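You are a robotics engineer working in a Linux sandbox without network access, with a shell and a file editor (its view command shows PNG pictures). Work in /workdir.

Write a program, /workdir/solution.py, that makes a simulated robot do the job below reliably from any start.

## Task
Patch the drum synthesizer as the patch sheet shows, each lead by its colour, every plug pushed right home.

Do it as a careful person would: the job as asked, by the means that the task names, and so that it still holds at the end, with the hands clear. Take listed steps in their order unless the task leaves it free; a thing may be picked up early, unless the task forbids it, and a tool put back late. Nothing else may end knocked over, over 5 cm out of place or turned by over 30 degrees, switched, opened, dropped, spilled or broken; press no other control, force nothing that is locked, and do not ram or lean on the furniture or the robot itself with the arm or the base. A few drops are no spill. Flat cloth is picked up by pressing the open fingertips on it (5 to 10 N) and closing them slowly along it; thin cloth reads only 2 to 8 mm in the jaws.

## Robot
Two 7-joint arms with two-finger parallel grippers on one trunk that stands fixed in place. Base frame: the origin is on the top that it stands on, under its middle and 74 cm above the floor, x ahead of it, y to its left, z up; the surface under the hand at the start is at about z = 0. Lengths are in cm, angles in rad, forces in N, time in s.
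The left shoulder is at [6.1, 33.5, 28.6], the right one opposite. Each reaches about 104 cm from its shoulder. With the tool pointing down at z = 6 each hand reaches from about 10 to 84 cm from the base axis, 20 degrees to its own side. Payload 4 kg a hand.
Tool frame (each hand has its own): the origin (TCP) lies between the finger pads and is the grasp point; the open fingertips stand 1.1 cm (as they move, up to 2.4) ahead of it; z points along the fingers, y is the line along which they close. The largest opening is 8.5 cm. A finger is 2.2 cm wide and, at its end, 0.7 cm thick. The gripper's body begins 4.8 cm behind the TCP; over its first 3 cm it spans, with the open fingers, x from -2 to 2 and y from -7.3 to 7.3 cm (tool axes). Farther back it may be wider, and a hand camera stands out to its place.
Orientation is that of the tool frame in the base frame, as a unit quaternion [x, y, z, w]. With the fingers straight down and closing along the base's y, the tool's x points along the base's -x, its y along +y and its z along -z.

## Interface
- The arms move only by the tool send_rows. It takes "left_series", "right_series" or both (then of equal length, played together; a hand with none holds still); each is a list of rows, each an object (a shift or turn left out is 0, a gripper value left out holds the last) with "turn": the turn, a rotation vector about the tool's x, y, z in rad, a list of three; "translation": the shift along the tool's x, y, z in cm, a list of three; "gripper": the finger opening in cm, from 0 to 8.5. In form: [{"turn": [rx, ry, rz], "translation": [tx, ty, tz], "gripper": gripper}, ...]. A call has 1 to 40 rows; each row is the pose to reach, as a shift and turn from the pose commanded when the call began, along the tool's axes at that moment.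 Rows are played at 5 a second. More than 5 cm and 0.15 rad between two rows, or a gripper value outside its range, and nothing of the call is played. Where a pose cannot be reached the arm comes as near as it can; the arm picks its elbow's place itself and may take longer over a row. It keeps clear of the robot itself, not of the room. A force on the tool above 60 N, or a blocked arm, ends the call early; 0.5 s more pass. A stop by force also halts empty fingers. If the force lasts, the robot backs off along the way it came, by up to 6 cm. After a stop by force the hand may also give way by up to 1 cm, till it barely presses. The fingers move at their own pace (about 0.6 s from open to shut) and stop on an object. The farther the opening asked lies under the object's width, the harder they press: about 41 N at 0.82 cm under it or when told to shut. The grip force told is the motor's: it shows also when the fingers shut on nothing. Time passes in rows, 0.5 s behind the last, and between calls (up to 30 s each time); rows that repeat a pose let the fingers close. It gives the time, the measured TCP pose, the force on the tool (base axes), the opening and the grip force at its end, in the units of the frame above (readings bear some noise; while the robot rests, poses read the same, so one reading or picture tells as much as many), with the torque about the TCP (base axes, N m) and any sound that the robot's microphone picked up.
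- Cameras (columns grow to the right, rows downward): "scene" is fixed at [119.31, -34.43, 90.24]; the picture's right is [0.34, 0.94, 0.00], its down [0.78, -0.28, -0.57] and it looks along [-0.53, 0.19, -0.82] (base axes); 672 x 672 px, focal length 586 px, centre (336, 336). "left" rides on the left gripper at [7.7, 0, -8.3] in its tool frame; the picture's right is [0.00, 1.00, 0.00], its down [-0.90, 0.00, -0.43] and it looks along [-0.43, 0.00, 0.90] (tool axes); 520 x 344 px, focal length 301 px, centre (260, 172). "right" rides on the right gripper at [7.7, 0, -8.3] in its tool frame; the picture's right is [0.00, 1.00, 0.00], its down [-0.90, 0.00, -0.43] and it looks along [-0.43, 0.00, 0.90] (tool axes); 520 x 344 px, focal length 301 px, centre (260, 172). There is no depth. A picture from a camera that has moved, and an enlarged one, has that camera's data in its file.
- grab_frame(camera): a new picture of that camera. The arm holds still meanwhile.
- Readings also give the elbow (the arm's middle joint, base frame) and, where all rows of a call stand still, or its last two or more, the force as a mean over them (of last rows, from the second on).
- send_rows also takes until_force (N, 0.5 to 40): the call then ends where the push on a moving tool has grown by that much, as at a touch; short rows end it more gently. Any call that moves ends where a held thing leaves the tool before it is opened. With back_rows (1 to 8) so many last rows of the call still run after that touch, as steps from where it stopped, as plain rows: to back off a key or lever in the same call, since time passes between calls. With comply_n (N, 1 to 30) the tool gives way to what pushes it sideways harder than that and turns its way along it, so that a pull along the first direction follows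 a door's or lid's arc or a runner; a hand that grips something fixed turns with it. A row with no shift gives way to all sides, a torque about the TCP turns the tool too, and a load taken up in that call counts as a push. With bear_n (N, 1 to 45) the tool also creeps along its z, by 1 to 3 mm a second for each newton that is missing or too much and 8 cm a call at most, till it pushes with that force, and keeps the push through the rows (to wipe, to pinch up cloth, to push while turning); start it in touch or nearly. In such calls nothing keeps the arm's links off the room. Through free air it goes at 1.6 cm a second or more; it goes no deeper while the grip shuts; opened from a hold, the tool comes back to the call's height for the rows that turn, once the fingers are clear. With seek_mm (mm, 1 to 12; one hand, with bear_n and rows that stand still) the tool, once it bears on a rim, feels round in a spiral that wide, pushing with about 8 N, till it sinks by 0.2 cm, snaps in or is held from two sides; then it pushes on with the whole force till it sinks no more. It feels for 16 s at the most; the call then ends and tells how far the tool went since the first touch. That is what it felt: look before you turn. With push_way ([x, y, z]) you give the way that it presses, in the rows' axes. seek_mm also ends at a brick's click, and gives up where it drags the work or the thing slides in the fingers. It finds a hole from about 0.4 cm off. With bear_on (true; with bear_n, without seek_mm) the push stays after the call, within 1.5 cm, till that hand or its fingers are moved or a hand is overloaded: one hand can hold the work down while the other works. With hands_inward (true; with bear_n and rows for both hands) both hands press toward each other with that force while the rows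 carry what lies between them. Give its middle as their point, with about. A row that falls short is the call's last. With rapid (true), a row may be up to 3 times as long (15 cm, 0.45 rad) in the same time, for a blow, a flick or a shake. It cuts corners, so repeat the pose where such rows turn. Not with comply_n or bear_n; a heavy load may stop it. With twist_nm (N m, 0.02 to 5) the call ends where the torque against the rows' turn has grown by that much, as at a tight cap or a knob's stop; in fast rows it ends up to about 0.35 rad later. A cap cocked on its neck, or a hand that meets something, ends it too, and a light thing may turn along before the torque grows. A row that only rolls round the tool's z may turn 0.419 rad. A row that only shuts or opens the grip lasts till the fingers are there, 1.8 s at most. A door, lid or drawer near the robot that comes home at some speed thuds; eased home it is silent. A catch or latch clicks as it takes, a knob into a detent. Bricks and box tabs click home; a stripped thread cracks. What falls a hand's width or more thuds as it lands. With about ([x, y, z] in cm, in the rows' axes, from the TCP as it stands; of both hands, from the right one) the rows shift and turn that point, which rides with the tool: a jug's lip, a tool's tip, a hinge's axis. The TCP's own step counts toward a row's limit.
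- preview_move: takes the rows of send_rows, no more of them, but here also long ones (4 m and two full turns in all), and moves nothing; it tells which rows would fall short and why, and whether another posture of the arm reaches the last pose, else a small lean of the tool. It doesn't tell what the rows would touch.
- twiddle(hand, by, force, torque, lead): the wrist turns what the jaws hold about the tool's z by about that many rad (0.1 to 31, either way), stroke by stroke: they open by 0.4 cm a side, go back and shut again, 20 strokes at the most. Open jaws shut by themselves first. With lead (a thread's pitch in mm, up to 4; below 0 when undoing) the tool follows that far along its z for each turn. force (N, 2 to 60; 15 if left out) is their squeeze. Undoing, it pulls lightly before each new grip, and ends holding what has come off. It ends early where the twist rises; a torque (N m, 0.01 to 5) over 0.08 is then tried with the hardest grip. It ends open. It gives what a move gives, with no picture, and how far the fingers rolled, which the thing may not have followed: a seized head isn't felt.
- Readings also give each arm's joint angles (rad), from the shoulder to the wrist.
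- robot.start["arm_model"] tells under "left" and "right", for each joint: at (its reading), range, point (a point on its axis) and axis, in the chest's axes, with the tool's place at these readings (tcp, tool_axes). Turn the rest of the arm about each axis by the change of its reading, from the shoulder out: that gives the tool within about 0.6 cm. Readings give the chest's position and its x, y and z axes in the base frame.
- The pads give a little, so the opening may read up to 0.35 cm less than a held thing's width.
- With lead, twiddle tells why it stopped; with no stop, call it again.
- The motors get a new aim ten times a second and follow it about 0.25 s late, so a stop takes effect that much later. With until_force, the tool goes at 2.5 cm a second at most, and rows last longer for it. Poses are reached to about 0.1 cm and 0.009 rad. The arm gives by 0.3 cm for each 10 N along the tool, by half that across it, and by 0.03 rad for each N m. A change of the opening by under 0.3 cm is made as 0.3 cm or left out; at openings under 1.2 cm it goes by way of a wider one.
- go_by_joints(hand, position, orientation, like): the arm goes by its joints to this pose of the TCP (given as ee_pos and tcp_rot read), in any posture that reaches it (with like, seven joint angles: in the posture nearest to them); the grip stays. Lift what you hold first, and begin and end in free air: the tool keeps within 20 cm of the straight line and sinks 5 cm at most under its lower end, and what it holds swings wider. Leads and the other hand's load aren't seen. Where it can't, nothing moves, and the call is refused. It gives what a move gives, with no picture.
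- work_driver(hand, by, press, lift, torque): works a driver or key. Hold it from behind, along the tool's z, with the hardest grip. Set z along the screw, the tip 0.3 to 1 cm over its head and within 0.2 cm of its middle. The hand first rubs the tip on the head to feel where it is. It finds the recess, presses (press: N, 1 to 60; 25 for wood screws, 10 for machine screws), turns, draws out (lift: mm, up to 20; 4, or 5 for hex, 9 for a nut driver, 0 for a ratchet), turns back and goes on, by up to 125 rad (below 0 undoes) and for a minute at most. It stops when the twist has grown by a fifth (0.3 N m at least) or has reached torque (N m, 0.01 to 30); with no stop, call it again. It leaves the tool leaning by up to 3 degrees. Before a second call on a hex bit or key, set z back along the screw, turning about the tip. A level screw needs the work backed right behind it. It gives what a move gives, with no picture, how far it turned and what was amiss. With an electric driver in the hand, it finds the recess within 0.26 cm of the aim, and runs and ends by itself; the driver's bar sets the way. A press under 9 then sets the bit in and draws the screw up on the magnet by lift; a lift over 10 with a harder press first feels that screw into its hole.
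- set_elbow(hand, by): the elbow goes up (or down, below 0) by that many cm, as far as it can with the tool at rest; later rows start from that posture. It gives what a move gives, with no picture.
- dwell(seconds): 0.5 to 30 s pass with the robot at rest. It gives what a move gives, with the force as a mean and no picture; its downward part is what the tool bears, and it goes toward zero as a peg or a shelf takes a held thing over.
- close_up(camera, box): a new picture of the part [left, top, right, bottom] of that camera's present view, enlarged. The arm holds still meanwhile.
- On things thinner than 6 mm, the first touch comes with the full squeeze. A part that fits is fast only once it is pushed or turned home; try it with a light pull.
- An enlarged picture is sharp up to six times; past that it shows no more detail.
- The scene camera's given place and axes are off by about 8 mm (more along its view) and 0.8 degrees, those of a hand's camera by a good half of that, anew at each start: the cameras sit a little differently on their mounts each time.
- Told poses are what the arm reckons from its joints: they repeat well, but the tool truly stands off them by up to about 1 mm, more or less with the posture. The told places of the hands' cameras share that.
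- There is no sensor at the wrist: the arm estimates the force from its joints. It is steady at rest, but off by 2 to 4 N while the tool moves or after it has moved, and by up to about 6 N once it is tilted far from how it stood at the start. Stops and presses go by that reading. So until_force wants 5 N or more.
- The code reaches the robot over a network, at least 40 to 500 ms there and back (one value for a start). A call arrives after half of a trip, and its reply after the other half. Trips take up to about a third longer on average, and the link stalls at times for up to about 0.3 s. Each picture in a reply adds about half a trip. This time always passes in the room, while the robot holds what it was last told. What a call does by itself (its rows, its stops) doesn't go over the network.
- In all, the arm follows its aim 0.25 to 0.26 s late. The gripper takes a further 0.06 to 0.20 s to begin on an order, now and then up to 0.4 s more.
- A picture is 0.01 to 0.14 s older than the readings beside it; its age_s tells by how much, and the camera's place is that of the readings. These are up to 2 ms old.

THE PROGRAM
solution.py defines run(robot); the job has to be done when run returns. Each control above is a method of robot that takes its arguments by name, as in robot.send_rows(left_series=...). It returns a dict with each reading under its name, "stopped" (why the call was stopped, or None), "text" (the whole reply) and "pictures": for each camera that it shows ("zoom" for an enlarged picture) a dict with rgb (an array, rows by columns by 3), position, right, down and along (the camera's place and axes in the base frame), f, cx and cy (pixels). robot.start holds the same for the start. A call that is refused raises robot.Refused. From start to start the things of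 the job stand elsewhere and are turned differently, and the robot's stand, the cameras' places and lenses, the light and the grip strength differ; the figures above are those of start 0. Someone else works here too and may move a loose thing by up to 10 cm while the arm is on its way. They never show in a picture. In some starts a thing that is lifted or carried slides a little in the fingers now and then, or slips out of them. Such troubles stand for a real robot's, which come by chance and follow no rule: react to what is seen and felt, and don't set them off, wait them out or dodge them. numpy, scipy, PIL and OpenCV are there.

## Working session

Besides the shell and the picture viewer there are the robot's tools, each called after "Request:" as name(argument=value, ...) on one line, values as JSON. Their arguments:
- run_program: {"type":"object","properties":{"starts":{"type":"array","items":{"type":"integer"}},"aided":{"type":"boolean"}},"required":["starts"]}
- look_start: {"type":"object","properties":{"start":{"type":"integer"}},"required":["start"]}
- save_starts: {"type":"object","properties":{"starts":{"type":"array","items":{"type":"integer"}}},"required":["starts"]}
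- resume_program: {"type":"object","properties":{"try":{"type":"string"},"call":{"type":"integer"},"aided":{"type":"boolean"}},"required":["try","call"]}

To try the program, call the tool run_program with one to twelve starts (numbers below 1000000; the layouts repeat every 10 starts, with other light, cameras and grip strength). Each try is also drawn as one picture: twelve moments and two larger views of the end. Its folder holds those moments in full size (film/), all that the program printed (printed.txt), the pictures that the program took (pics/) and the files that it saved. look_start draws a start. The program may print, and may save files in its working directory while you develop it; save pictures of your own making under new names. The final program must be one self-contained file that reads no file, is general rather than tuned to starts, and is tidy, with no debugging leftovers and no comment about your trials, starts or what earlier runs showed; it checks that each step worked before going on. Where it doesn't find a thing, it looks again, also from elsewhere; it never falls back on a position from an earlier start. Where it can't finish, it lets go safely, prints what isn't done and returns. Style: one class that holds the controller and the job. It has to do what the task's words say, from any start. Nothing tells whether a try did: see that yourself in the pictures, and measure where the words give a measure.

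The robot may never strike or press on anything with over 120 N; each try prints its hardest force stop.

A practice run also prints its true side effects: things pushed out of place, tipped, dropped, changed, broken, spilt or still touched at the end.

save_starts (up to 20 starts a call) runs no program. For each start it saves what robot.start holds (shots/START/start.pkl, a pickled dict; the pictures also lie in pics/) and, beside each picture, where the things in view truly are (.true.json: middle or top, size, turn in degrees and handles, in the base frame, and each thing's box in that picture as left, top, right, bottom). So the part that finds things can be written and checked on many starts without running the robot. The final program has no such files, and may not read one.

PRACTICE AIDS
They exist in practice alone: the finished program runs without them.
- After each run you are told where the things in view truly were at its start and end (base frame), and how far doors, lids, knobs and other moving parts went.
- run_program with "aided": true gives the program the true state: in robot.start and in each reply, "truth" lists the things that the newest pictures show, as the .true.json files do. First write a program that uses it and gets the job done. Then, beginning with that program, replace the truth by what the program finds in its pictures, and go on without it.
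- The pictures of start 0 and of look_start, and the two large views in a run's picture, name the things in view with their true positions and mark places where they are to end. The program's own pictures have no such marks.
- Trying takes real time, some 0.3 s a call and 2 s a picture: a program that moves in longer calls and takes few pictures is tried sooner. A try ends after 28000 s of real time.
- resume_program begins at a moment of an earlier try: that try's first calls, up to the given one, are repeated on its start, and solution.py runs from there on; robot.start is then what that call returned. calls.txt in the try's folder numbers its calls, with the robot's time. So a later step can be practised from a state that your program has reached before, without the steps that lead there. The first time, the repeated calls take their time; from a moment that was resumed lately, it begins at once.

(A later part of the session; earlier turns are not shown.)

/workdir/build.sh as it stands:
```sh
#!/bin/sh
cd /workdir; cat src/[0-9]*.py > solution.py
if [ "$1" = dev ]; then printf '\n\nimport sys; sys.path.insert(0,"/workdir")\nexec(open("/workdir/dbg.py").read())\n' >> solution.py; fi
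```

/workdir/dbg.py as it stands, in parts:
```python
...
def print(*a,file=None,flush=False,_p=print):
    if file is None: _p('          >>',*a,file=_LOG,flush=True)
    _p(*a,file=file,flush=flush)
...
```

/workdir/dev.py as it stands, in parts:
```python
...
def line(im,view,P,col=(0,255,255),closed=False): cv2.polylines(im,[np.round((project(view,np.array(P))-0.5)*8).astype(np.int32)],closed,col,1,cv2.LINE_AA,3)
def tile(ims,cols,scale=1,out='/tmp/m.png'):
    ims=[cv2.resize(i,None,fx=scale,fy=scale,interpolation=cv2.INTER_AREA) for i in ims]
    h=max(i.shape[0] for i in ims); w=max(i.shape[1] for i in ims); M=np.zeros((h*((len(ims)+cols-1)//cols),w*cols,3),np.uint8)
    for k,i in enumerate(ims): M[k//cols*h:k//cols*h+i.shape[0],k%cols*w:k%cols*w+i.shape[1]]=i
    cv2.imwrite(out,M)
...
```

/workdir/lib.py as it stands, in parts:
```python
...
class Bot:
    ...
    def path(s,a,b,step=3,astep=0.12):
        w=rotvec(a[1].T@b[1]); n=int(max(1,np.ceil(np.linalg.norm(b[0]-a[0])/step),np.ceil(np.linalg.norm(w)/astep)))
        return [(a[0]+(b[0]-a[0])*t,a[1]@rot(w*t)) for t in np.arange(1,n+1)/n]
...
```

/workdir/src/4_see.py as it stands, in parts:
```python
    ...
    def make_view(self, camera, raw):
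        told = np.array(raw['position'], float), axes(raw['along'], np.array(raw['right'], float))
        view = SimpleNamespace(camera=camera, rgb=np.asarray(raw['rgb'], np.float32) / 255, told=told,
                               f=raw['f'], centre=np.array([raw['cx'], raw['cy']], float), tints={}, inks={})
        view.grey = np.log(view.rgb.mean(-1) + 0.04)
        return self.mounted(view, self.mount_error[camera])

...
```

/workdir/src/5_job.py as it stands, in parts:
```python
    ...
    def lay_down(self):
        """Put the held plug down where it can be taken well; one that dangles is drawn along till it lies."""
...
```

```bash
cd /workdir
cat runs/035_start81/printed.txt | head -30; grep -vE '^[0-9]+ [0-9.]+ s [a-z_]+$' runs/035_start81/calls.txt | cut -c1-200 | head -20; tail -5 runs/035_start85/calls.txt; ls runs/035_start81 runs/035_start81/film; cat pics.py
```

```text
The red lead: the fingers did not close on the cable.
The yellow lead: the plug toppled.
The red lead: the fingers did not close on the cable.
The red lead: the arm met something.
The orange lead: its plug lies where it cannot be taken.
The orange lead: no plug was found within reach.
The orange lead: no plug was found within reach.
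The yellow lead: the arm met something.
The yellow lead: its plug lies where it cannot be taken.
The yellow lead: its plug lies where it cannot be taken.
The yellow lead: the plug has to be taken anew.
The orange lead: no plug was found within reach.
The orange lead: no plug was found within reach.
The orange lead: the plug has moved.
The orange lead: the hand met something.
The orange lead: no plug was found within reach.
The orange lead: the fingers did not close on the barrel.
Not done: orange.
674 1238.2 s grab_frame
675 1242.5 s go_by_joints
676 1246.2 s go_by_joints
677 1248.6 s go_by_joints
678 1250.6 s go_by_joints
runs/035_start81:
calls.txt
film
film.png
pics
printed.txt
solution.py

runs/035_start81/film:
00_0s.png
01_1210s.png
02_1603s.png
03_1937s.png
04_2058s.png
05_2166s.png
06_2274s.png
07_2313s.png
08_2412s.png
09_2486s.png
10_2488s.png
11_2516s.png
import sys,glob,json,os
run,a,b=sys.argv[1],float(sys.argv[2]),float(sys.argv[3])
calls=[l.split() for l in open(f'/workdir/runs/{run}/calls.txt') if l[:1].isdigit() or l[:1]==' ']
T=[float(c[1]) for c in calls if c[3] in('grab_frame','close_up')]
F=[f for f in sorted(glob.glob(f'/workdir/runs/{run}/pics/*.png'),key=lambda f:int(os.path.basename(f).split('_')[0])) if not os.path.basename(f).startswith('000_')]
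print(' '.join(f for f,t in zip(F,T) if a<=t<=b and (len(sys.argv)<5 or any(k in f for k in sys.argv[4:]))))
```

View /workdir/runs/035_start81/film.png

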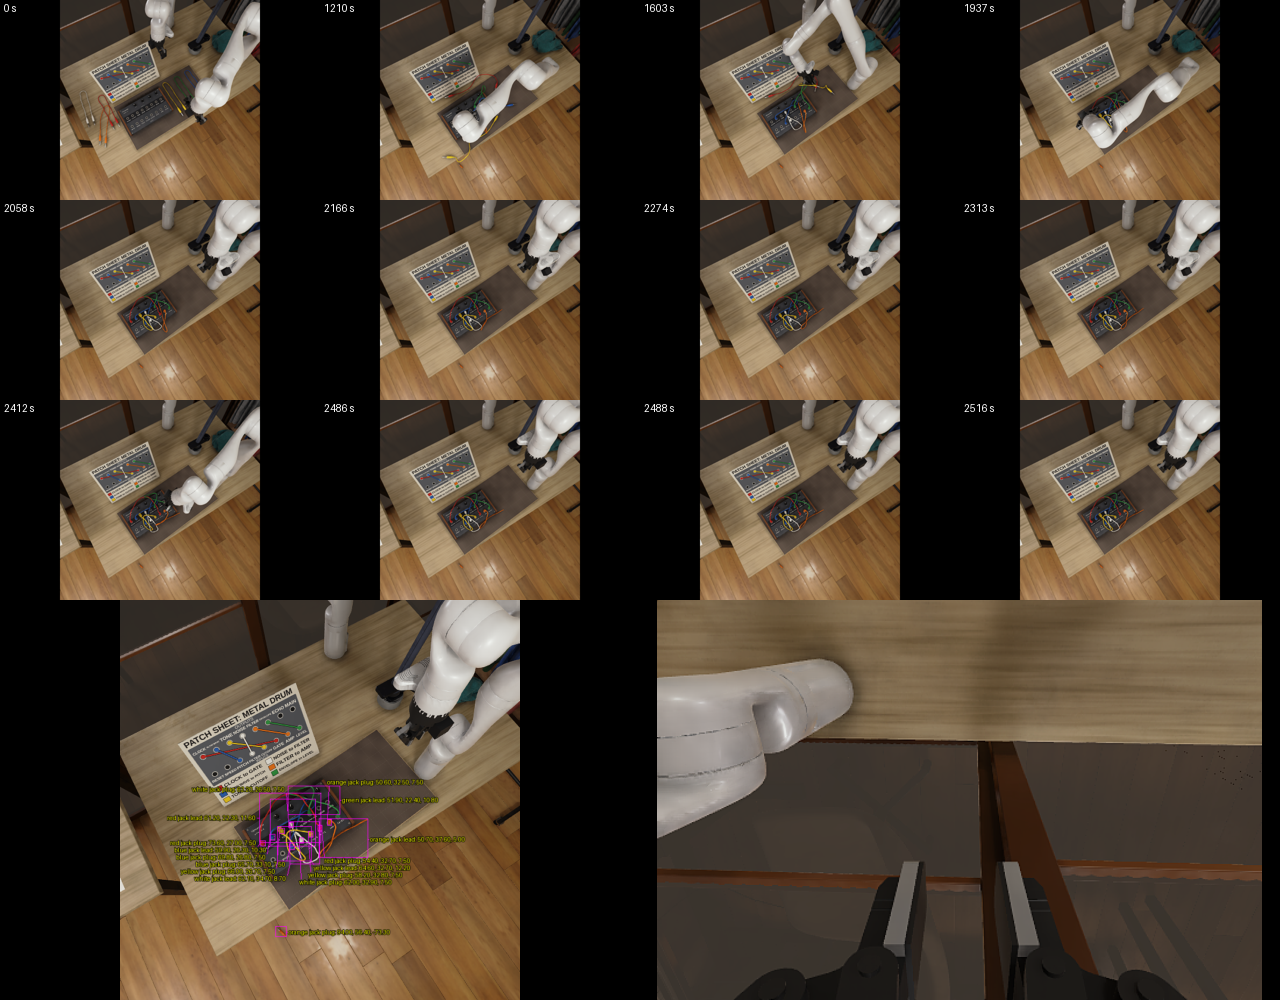

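View /workdir/runs/035_start85/film.png

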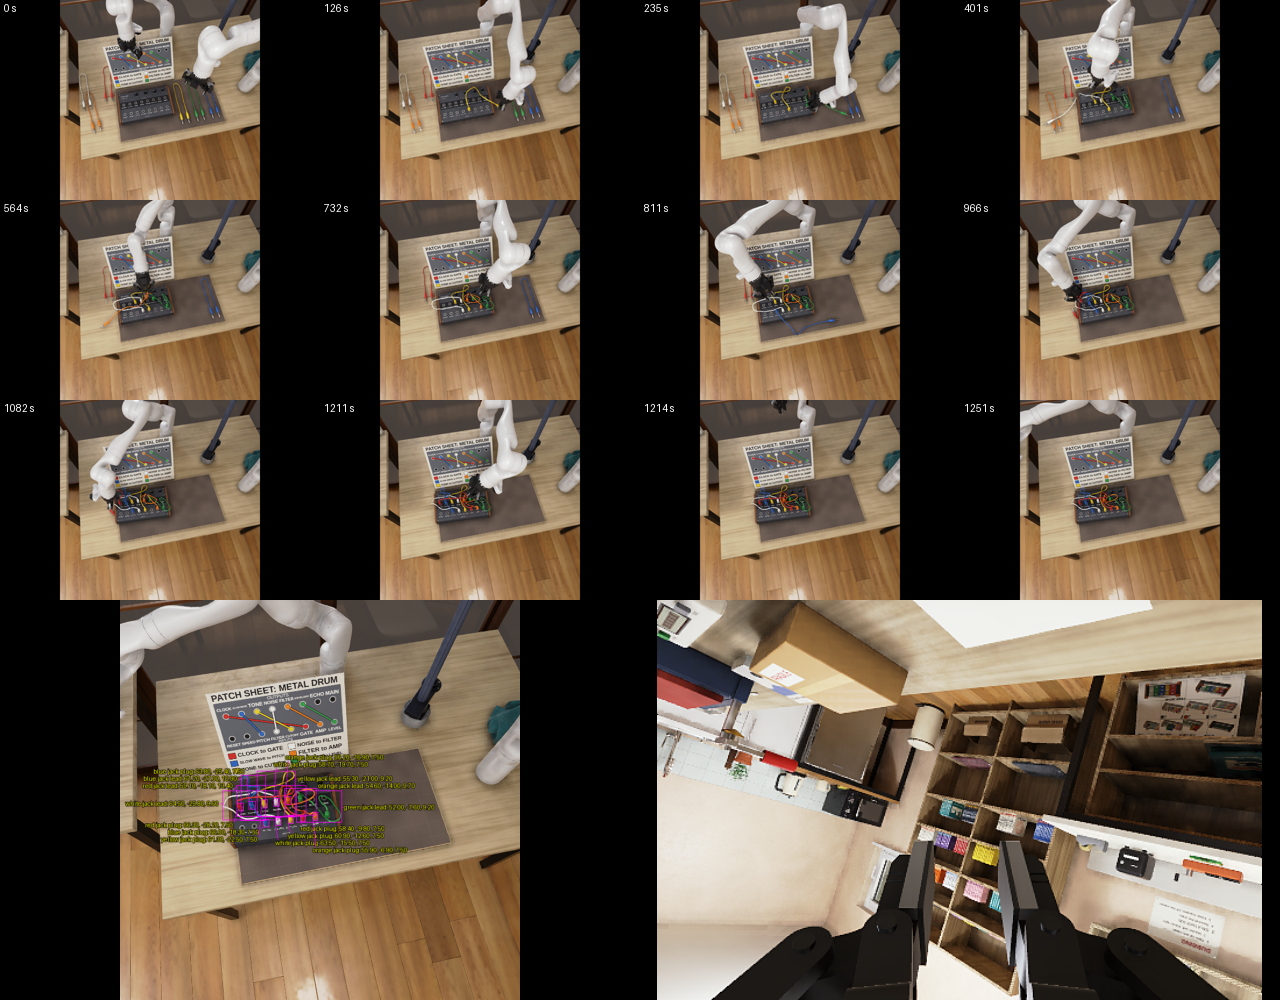

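```bash
cd /workdir && cat > tl.py <<'E'
import sys,glob,json,os,cv2,numpy as np
run,a,b,kind,cols,scale=sys.argv[1],float(sys.argv[2]),float(sys.argv[3]),sys.argv[4],int(sys.argv[5]),float(sys.argv[6])
calls=[l.split() for l in open(f'/workdir/runs/{run}/calls.txt') if l[:1].isdigit()]
T=[(int(c[0]),float(c[1])) for c in calls if c[3] in('grab_frame','close_up')]
F=[f for f in sorted(glob.glob(f'/workdir/runs/{run}/pics/*.png'),key=lambda f:int(os.path.basename(f).split('_')[0])) if not os.path.basename(f).startswith('000_')]
ims=[]
for f,(n,t) in zip(F,T):
    if not a<=t<=b: continue
    j=json.load(open(f[:-4]+'.json')); scene=np.allclose(j['position'],json.load(open(f'/workdir/runs/{run}/pics/000_scene.json'))['position'],atol=0.1)
    k='scene' if 'scene' in f else 'szoom' if scene else 'hand'
    if k not in kind.split(','): continue
    im=cv2.imread(f)
    if k=='scene' and len(sys.argv)>7: x0,y0,x1,y1=map(int,sys.argv[7].split(',')); im=im[y0:y1,x0:x1]
    im=cv2.resize(im,None,fx=scale,fy=scale,interpolation=cv2.INTER_AREA); cv2.putText(im,'%d %.0fs'%(n,t),(3,14),0,0.5,(0,255,255),1); ims.append(im)
h=max(i.shape[0] for i in ims); w=max(i.shape[1] for i in ims); M=np.zeros((h*((len(ims)+cols-1)//cols),w*cols,3),np.uint8)
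for k,i in enumerate(ims): M[k//cols*h:k//cols*h+i.shape[0],k%cols*w:k%cols*w+i.shape[1]]=i
cv2.imwrite('/tmp/m.png',M); print(len(F),len(T),len(ims),M.shape)
E
python3 tl.py 035_start81 0 1260 scene 7 0.55 40,230,400,560
```

```text
480 480 67 (1820, 1386, 3)
```

View /tmp/m.png

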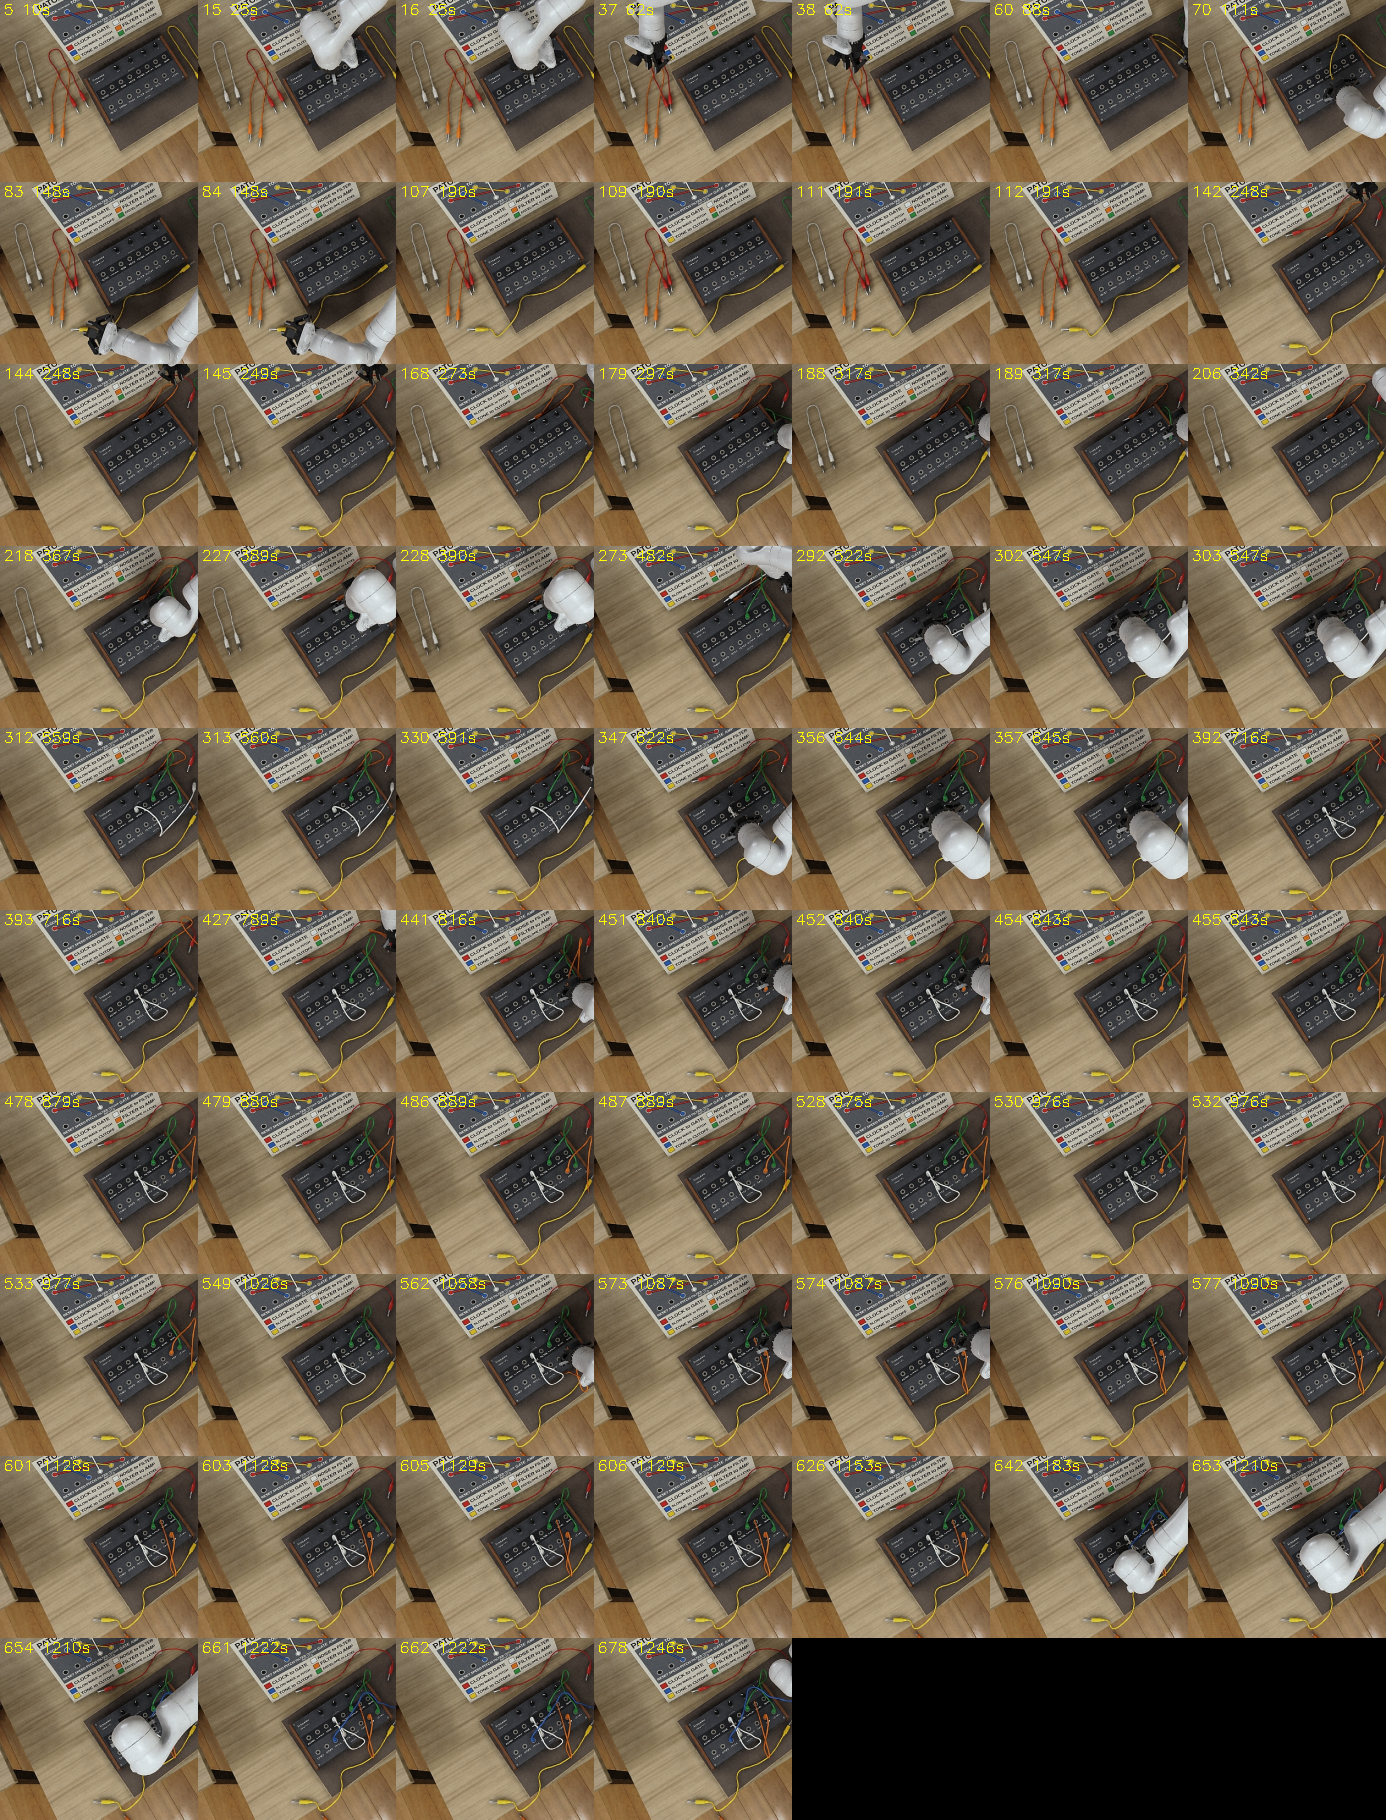

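```bash
cd /workdir && python3 tl.py 035_start81 1260 2060 scene 7 0.62 150,220,470,500
```

```text
480 480 47 (1218, 1386, 3)
```

View /tmp/m.png

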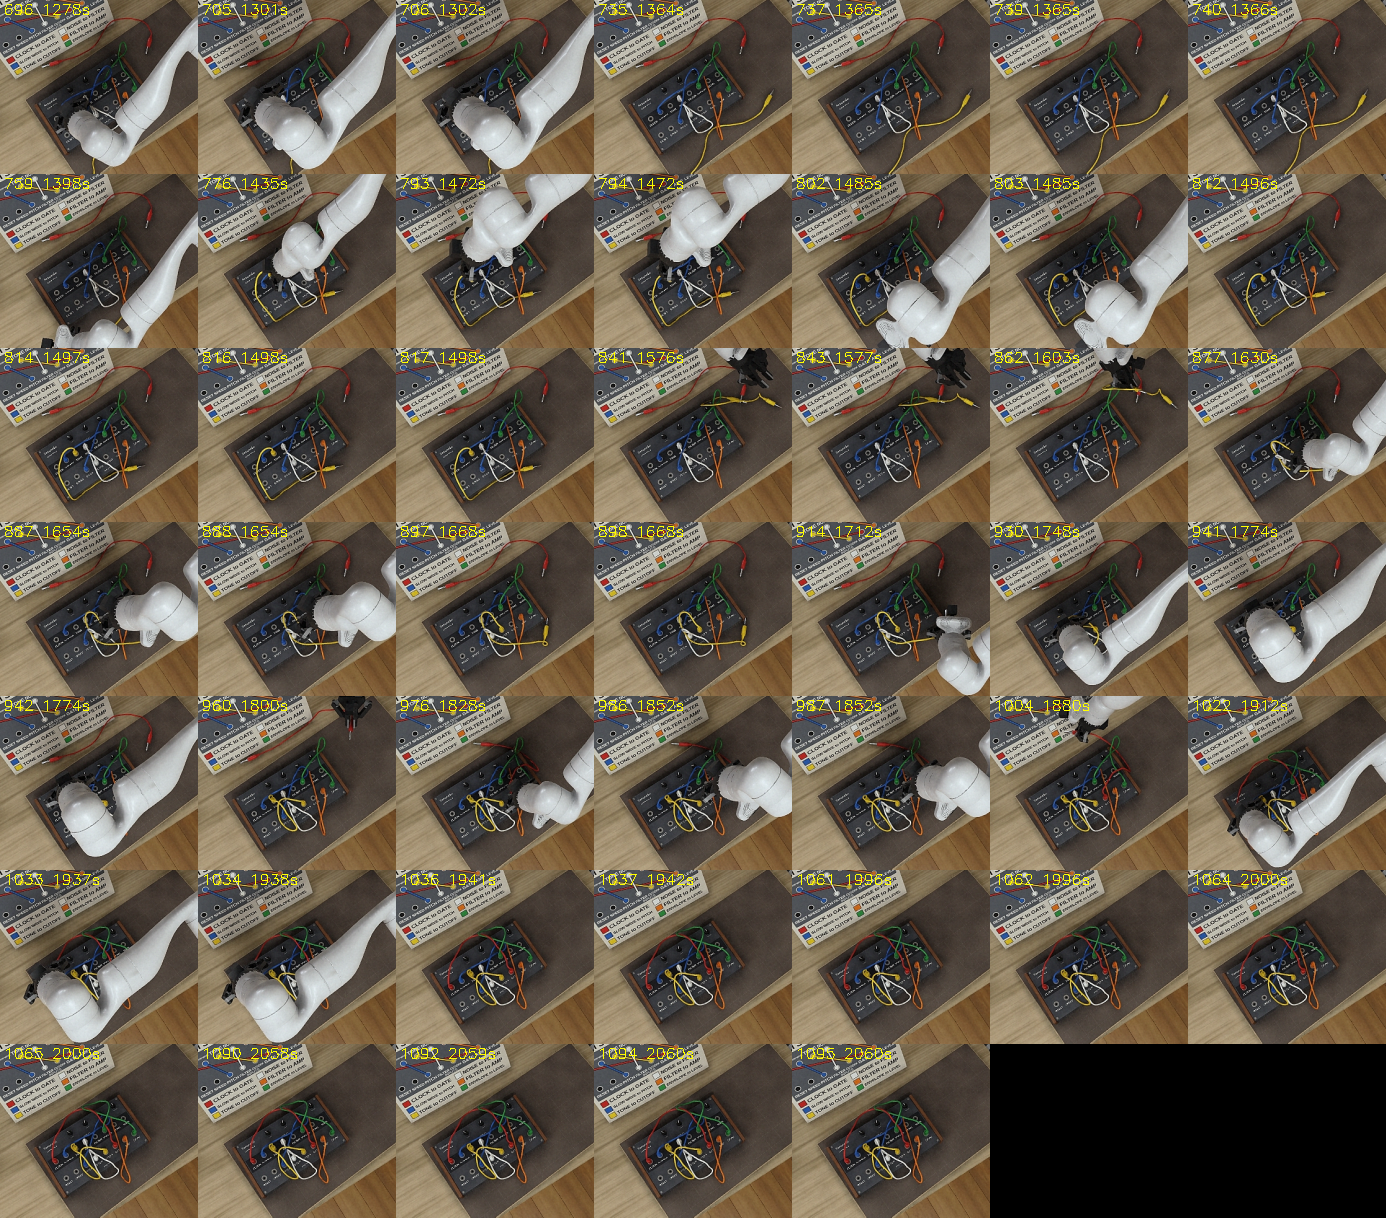

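```bash
cd /workdir && awk '$1>=112 && $1<=143 {printf "%s:%s:%s ", $1,$2,substr($4,1,5)}' runs/035_start81/calls.txt; python3 tl.py 035_start81 190.9 248.2 scene,szoom,hand 3 0.68
```

```text
112:191.3:grab_ 113:191.7:close 114:192.2:close 115:192.7:close 116:193.1:close 117:193.6:close 118:194.1:close 119:194.7:close 120:198.5:go_by 121:201.6:go_by 122:201.7:close 123:203.4:send_ 124:203.6:close 125:209.2:go_by 126:211.1:send_ 127:212.1:send_ 128:212.2:grab_ 129:214.3:send_ 130:216.5:send_ 131:217.8:send_ 132:223.0:send_ 133:226.3:go_by 134:228.2:go_by 135:229.9:go_by 136:232.1:send_ 137:235.5:go_by 138:242.8:send_ 139:243.8:send_ 140:246.9:send_ 141:247.7:send_ 142:247.8:grab_ 143:248.1:close 480 480 14 (2285, 1371, 3)
```

View /tmp/m.png

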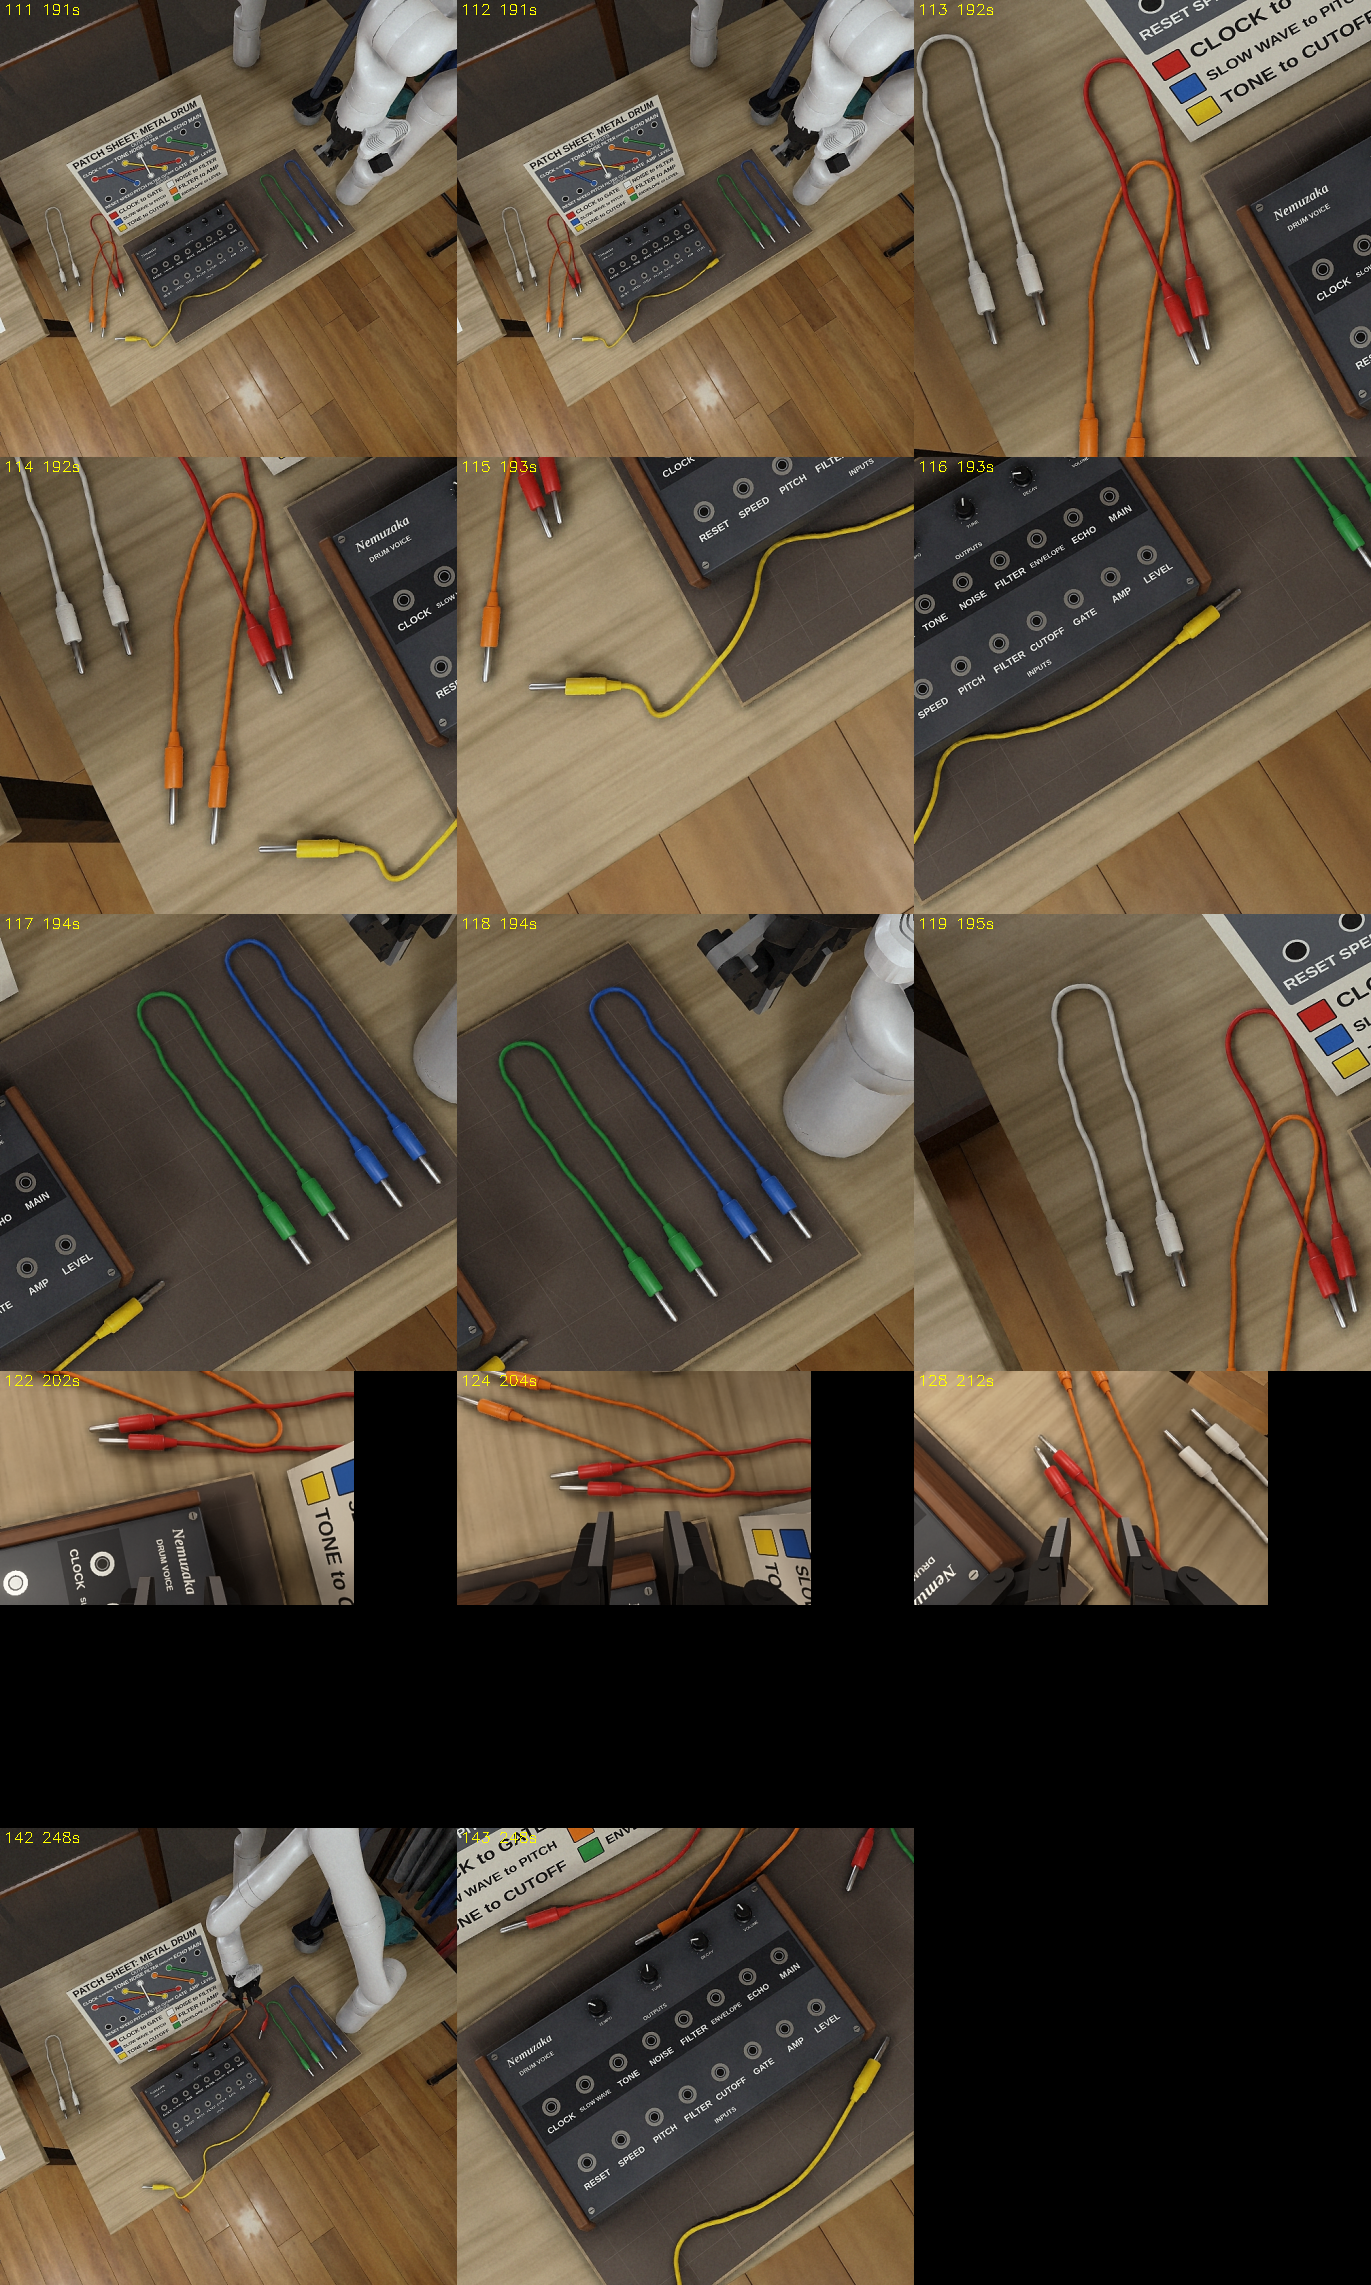

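```bash
cd /workdir
cat > solution.py <<'E'
def run(robot):
    s = robot.start
    for k in s:
        if k in ('stopped', 'heard', 'time_s') or k.startswith(('left_ee', 'left_wrist', 'left_gripper_w', 'left_joint', 'right_ee', 'right_wrist', 'right_joint', 'right_elbow', 'right_tcp')):
            print(k, s[k])
    robot.grab_frame(camera='scene')
    robot.grab_frame(camera='left')
E
```

```text
(no output)
```

Request:
resume_program(try="runs/035_start81", call=133)

```text
start 81: the program ran to its end; ended at 227 s after 2 calls; force stops 0; side effects: ps red lead is still touched; ps orange lead is still touched; picture: runs/036_start81/film.png
truly, at the start (base frame, cm): red jack lead middle [84.6, 5.4, 0.4]; red jack plug middle [86.9, 20.2, 0.7], turned 179.0 degrees; red jack plug middle [82.7, 20.2, 0.7], turned 179.0 degrees; blue jack lead middle [17.9, 23.2, 1.4]; yellow jack lead middle [37.9, 23.0, 1.4]; yellow jack plug middle [40.1, 37.9, 1.8], turned 180.0 degrees; yellow jack plug middle [35.9, 37.9, 1.8], turned 180.0 degrees; white jack lead middle [96.4, -5.0, 0.3]; white jack plug middle [100.9, 9.3, 0.7], turned 171.0 degrees; white jack plug middle [96.8, 10.0, 0.7], turned 171.0 degrees; orange jack lead middle [89.7, 13.9, 0.3]; orange jack plug middle [98.7, 24.9, 0.7], turned 153.0 degrees; orange jack plug middle [96.0, 28.3, 0.7], turned 149.0 degrees; green jack lead middle [27.9, 23.1, 1.4]; drum synthesizer volume knob middle [48.6, 17.9, 7.5], turned to 130.0 degrees (shut 0.0, open 270.0); patch sheet middle [58.7, -3.9, 13.3], turned -180.0 degrees
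truly, at the end (base frame, cm): red jack lead middle [71.2, 7.8, 7.9]; red jack plug middle [84.8, 23.0, 0.8], turned 139.0 degrees; red jack plug middle [63.0, 13.3, 8.0], turned 132.0 degrees; blue jack lead middle [17.9, 23.2, 1.4]; blue jack plug middle [20.1, 38.0, 1.8], turned 180.0 degrees; blue jack plug middle [15.9, 38.1, 1.8], turned 180.0 degrees; yellow jack lead middle [70.5, 38.3, 1.6]; yellow jack plug middle [91.7, 35.9, 1.4], turned 62.0 degrees; yellow jack plug middle [45.5, 36.8, 1.8], turned -83.0 degrees; white jack lead middle [96.4, -5.0, 0.3]; white jack plug middle [100.9, 9.3, 0.7], turned 171.0 degrees; white jack plug middle [96.8, 10.0, 0.7], turned 171.0 degrees; orange jack lead middle [68.0, 9.8, 6.9]; orange jack plug middle [83.8, 14.6, 0.8], turned 104.0 degrees; orange jack plug middle [77.3, 14.0, 2.2], turned 95.0 degrees; green jack lead middle [27.9, 23.1, 1.4]
truly, parts that move: drum synthesizer volume knob turns from 0 (shut) to 270 (open) degrees: 130 at the start, 130 to 130 on the way, 130 at the end; drum synthesizer tune knob turns from 0 (shut) to 270 (open) degrees: 160 at the start, 160 to 160 on the way, 160 at the end; drum synthesizer tempo knob turns from 0 (shut) to 270 (open) degrees: 100 at the start, 100 to 100 on the way, 100 at the end; drum synthesizer decay knob turns from 0 (shut) to 270 (open) degrees: 70 at the start, 70 to 70 on the way, 70 at the end
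stopped None
time_s 226.3
left_ee_pos [60.13, 8.27, 15.12]
left_wrist_force [0.9, 0.7, 0.0]
left_gripper_width 0.37
left_joint angles [0.738, 0.871, 0.044, 1.194, 0.588, 1.241, -1.965]
right_ee_pos [29.42, -32.88, 49.9]
right_tcp_rot [0.707, 0.707, -0.013, -0.013]
right_wrist_force [1.7, -0.6, -0.1]
right_joint angles [0.017, -0.12, 0.014, 1.351, 0.002, 1.948, 1.569]
right_elbow [0.91, -33.6, 70.4]
```

Request:
resume_program(try="runs/035_start81", call=134)

```text
start 81: the program ran to its end; ended at 229 s after 2 calls; force stops 1, the hardest at 77 N; side effects: ps orange lead was torn off its end; ps red lead is still touched; ps orange lead is still touched; picture: runs/037_start81/film.png
truly, at the start (base frame, cm): red jack lead middle [84.6, 5.4, 0.4]; red jack plug middle [86.9, 20.2, 0.7], turned 179.0 degrees; red jack plug middle [82.7, 20.2, 0.7], turned 179.0 degrees; blue jack lead middle [17.9, 23.2, 1.4]; yellow jack lead middle [37.9, 23.0, 1.4]; yellow jack plug middle [40.1, 37.9, 1.8], turned 180.0 degrees; yellow jack plug middle [35.9, 37.9, 1.8], turned 180.0 degrees; white jack lead middle [96.4, -5.0, 0.3]; white jack plug middle [100.9, 9.3, 0.7], turned 171.0 degrees; white jack plug middle [96.8, 10.0, 0.7], turned 171.0 degrees; orange jack lead middle [89.7, 13.9, 0.3]; orange jack plug middle [98.7, 24.9, 0.7], turned 153.0 degrees; orange jack plug middle [96.0, 28.3, 0.7], turned 149.0 degrees; green jack lead middle [27.9, 23.1, 1.4]; drum synthesizer volume knob middle [48.6, 17.9, 7.5], turned to 130.0 degrees (shut 0.0, open 270.0); patch sheet middle [58.7, -3.9, 13.3], turned -180.0 degrees
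truly, at the end (base frame, cm): red jack lead middle [63.1, 9.3, 5.0]; red jack plug middle [82.8, 18.9, 0.8], turned 79.0 degrees; red jack plug middle [52.8, 14.4, 6.6], turned 133.0 degrees; blue jack lead middle [17.7, 22.8, 1.4]; blue jack plug middle [19.9, 37.7, 1.8], turned 180.0 degrees; blue jack plug middle [15.7, 37.7, 1.8], turned 179.0 degrees; yellow jack lead middle [70.4, 38.2, 1.7]; yellow jack plug middle [91.7, 35.9, 1.4], turned 62.0 degrees; yellow jack plug middle [45.5, 36.8, 1.8], turned -83.0 degrees; white jack lead middle [96.4, -5.0, 0.3]; white jack plug middle [100.9, 9.3, 0.7], turned 171.0 degrees; white jack plug middle [96.8, 10.0, 0.7], turned 171.0 degrees; orange jack lead middle [56.8, 12.5, 5.0]; orange jack plug middle [83.5, 17.6, 0.9], turned 131.0 degrees; orange jack plug middle [65.0, 13.9, 1.8], turned 80.0 degrees; green jack lead middle [27.8, 22.9, 1.4]
truly, parts that move: drum synthesizer volume knob turns from 0 (shut) to 270 (open) degrees: 130 at the start, 130 to 130 on the way, 130 at the end
stopped stopped (left hand): the force on the tool passed its limit at 77 N (the readings are from after the stop); the commanded pose is now the measured one
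time_s 228.2
left_ee_pos [52.12, 11.09, 14.82]
left_wrist_force [1.8, 1.1, 0.2]
left_gripper_width 0.37
left_joint angles [0.805, 0.716, 0.044, 1.539, 0.627, 1.115, -2.246]
right_ee_pos [29.41, -32.86, 49.9]
right_tcp_rot [0.707, 0.707, -0.013, -0.013]
right_wrist_force [1.5, -0.7, 0.5]
right_joint angles [0.017, -0.12, 0.014, 1.351, 0.002, 1.948, 1.567]
right_elbow [0.91, -33.6, 70.4]
heard rip
```

```bash
cd /workdir && ./build.sh; python3 - <<'E'
import cv2,glob,numpy as np
ims=[]
for r in('036','037'):
    f=sorted(glob.glob(f'runs/{r}_start81/pics/*scene.png'))[-1]; im=cv2.imread(f)[230:480,90:340]; ims.append(cv2.resize(im,None,fx=2.2,fy=2.2,interpolation=cv2.INTER_CUBIC))
cv2.imwrite('/tmp/m.png',np.hstack(ims))
E
```

```text
(no output)
```

View /tmp/m.png

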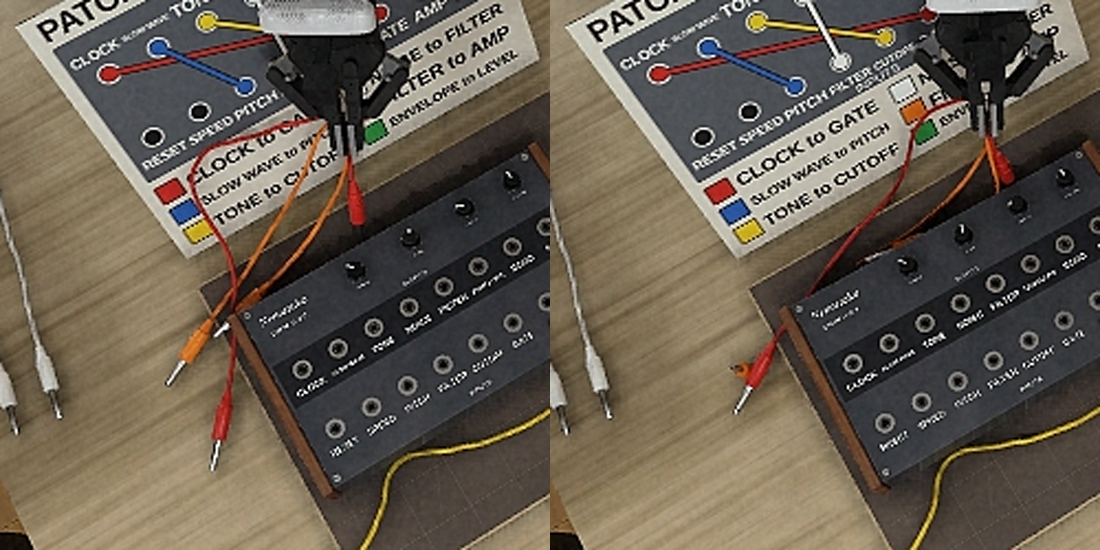

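```bash
cd /workdir && cat > probe.py <<'E'
def run(robot):
    s = robot.start
    for k in s:
        if k in ('stopped', 'heard', 'time_s') or k.startswith(('right_ee', 'right_wrist', 'right_joint', 'right_elbow', 'right_tcp')):
            print(k, s[k])
    robot.grab_frame(camera='scene')
    robot.grab_frame(camera='right')
E
cp probe.py solution.py; awk '$1>=645 {printf "%s:%s:%s ", $1,$2,substr($4,1,5)}' runs/035_start85/calls.txt; echo; for f in $(ls runs/035_start85/pics/*.json | sort -t/ -k4 -n | tail -19 | awk 'NR%3==1'); do python3 -c "
import json,sys;j=json.load(open('$f'));print('$f'[-14:],j['position'],j['along'])"; done
```

```text
645:1200.8:send_ 646:1210.6:send_ 647:1210.7:grab_ 648:1210.9:grab_ 649:1213.7:go_by 650:1213.8:grab_ 651:1214.0:close 652:1214.2:grab_ 653:1214.6:close 654:1219.7:go_by 655:1219.7:close 656:1219.9:close 657:1220.0:close 658:1222.5:go_by 659:1224.8:go_by 660:1224.9:close 661:1225.1:close 662:1225.2:close 663:1228.4:go_by 664:1231.4:go_by 665:1231.5:close 666:1231.6:close 667:1231.8:close 668:1234.3:go_by 669:1236.7:go_by 670:1236.8:close 671:1236.9:close 672:1237.1:close 673:1238.1:grab_ 674:1238.2:grab_ 675:1242.5:go_by 676:1246.2:go_by 677:1248.6:go_by 678:1250.6:go_by 
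689_scene.json [86.55, 15.65, 111.03] [-0.3136, -0.2127, -0.9254]
693_scene.json [86.55, 15.65, 111.03] [-0.3136, -0.2127, -0.9254]
/697_zoom.json [54.1, 7.99, 36.53] [0.0783, -0.7186, -0.691]
/702_zoom.json [30.18, -8.26, 30.57] [0.8052, -0.2972, -0.5132]
/707_zoom.json [33.35, -32.19, 30.58] [0.773, 0.3724, -0.5136]
/712_zoom.json [62.72, -45.14, 32.95] [-0.0839, 0.8219, -0.5635]
715_scene.json [86.55, 15.65, 111.03] [-0.3136, -0.2127, -0.9254]
```

Request:
resume_program(try="runs/035_start85", call=677)

```text
start 85: the program ran to its end; ended at 1250 s after 2 calls; force stops 0; side effects: none; picture: runs/038_start85/film.png
truly, at the start (base frame, cm): red jack lead middle [54.7, -50.9, 0.3]; red jack plug middle [66.8, -42.0, 0.7], turned 134.0 degrees; red jack plug middle [63.9, -39.0, 0.7], turned 134.0 degrees; blue jack lead middle [25.0, 13.7, 1.4]; blue jack plug middle [37.0, 22.7, 1.8], turned 135.0 degrees; blue jack plug middle [34.0, 25.7, 1.8], turned 135.0 degrees; yellow jack lead middle [39.1, -0.5, 1.4]; yellow jack plug middle [51.1, 8.5, 1.8], turned 135.0 degrees; yellow jack plug middle [48.2, 11.5, 1.8], turned 135.0 degrees; white jack lead middle [68.7, -60.7, 0.4]; white jack plug middle [79.6, -50.4, 0.7], turned 141.0 degrees; white jack plug middle [76.3, -47.7, 0.7], turned 141.0 degrees; orange jack lead middle [76.9, -46.0, 0.3]; orange jack plug middle [87.2, -35.1, 0.7], turned 145.0 degrees; orange jack plug middle [83.8, -32.7, 0.7], turned 145.0 degrees; green jack lead middle [32.1, 6.6, 1.4]
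truly, at the end (base frame, cm): red jack lead middle [59.1, -18.1, 13.4]; red jack plug middle [58.4, -9.8, 7.5], turned 71.0 degrees; red jack plug middle [66.3, -28.2, 7.5], turned -2.0 degrees; blue jack lead middle [61.2, -27.0, 10.9]; blue jack plug middle [66.0, -18.3, 7.5], turned -7.0 degrees; blue jack plug middle [63.8, -25.4, 7.5], turned 132.0 degrees; yellow jack lead middle [55.3, -21.0, 9.2]; yellow jack plug middle [60.9, -12.6, 7.5], turned -152.0 degrees; yellow jack plug middle [61.3, -22.5, 7.5], turned -100.0 degrees; white jack lead middle [64.5, -25.8, 9.6]; white jack plug middle [63.5, -15.5, 7.5], turned 147.0 degrees; white jack plug middle [58.7, -19.7, 7.5], turned 175.0 degrees; orange jack lead middle [54.6, -14.0, 9.7]; orange jack plug middle [55.9, -6.9, 7.5], turned -20.0 degrees; orange jack plug middle [56.2, -16.9, 7.5], turned -44.0 degrees; green jack lead middle [52.0, -7.6, 9.2]
stopped None
time_s 1249.4
right_ee_pos [73.77, -83.37, 32.19]
right_tcp_rot [0.262, 0.799, -0.216, 0.497]
right_wrist_force [-3.3, 0.7, -1.1]
right_joint angles [-0.274, 0.799, 0.618, 1.321, 1.255, -0.187, 1.593]
right_elbow [35.1, -41.9, 57.72]
```

```bash
cd /workdir && ./build.sh
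tail -4 runs/038_start85/calls.txt; grep -E '^67[3-7] ' runs/038_start85/calls.txt; python3 - <<'E'
import cv2,glob,numpy as np
a=cv2.imread(sorted(glob.glob('runs/038_start85/pics/*scene.png'))[-1]); b=cv2.imread(sorted(glob.glob('runs/038_start85/pics/*right.png'))[-1])
M=np.zeros((672,672+520,3),np.uint8); M[:,:672]=a; M[:344,672:]=b; cv2.imwrite('/tmp/m.png',M)
E
```

```text
676 1247.1 s go_by_joints
677 1249.4 s go_by_joints
678 1249.5 s grab_frame
679 1249.6 s grab_frame
673 1238.1 s grab_frame
674 1238.2 s grab_frame
675 1242.5 s go_by_joints
676 1247.1 s go_by_joints
677 1249.4 s go_by_joints
```

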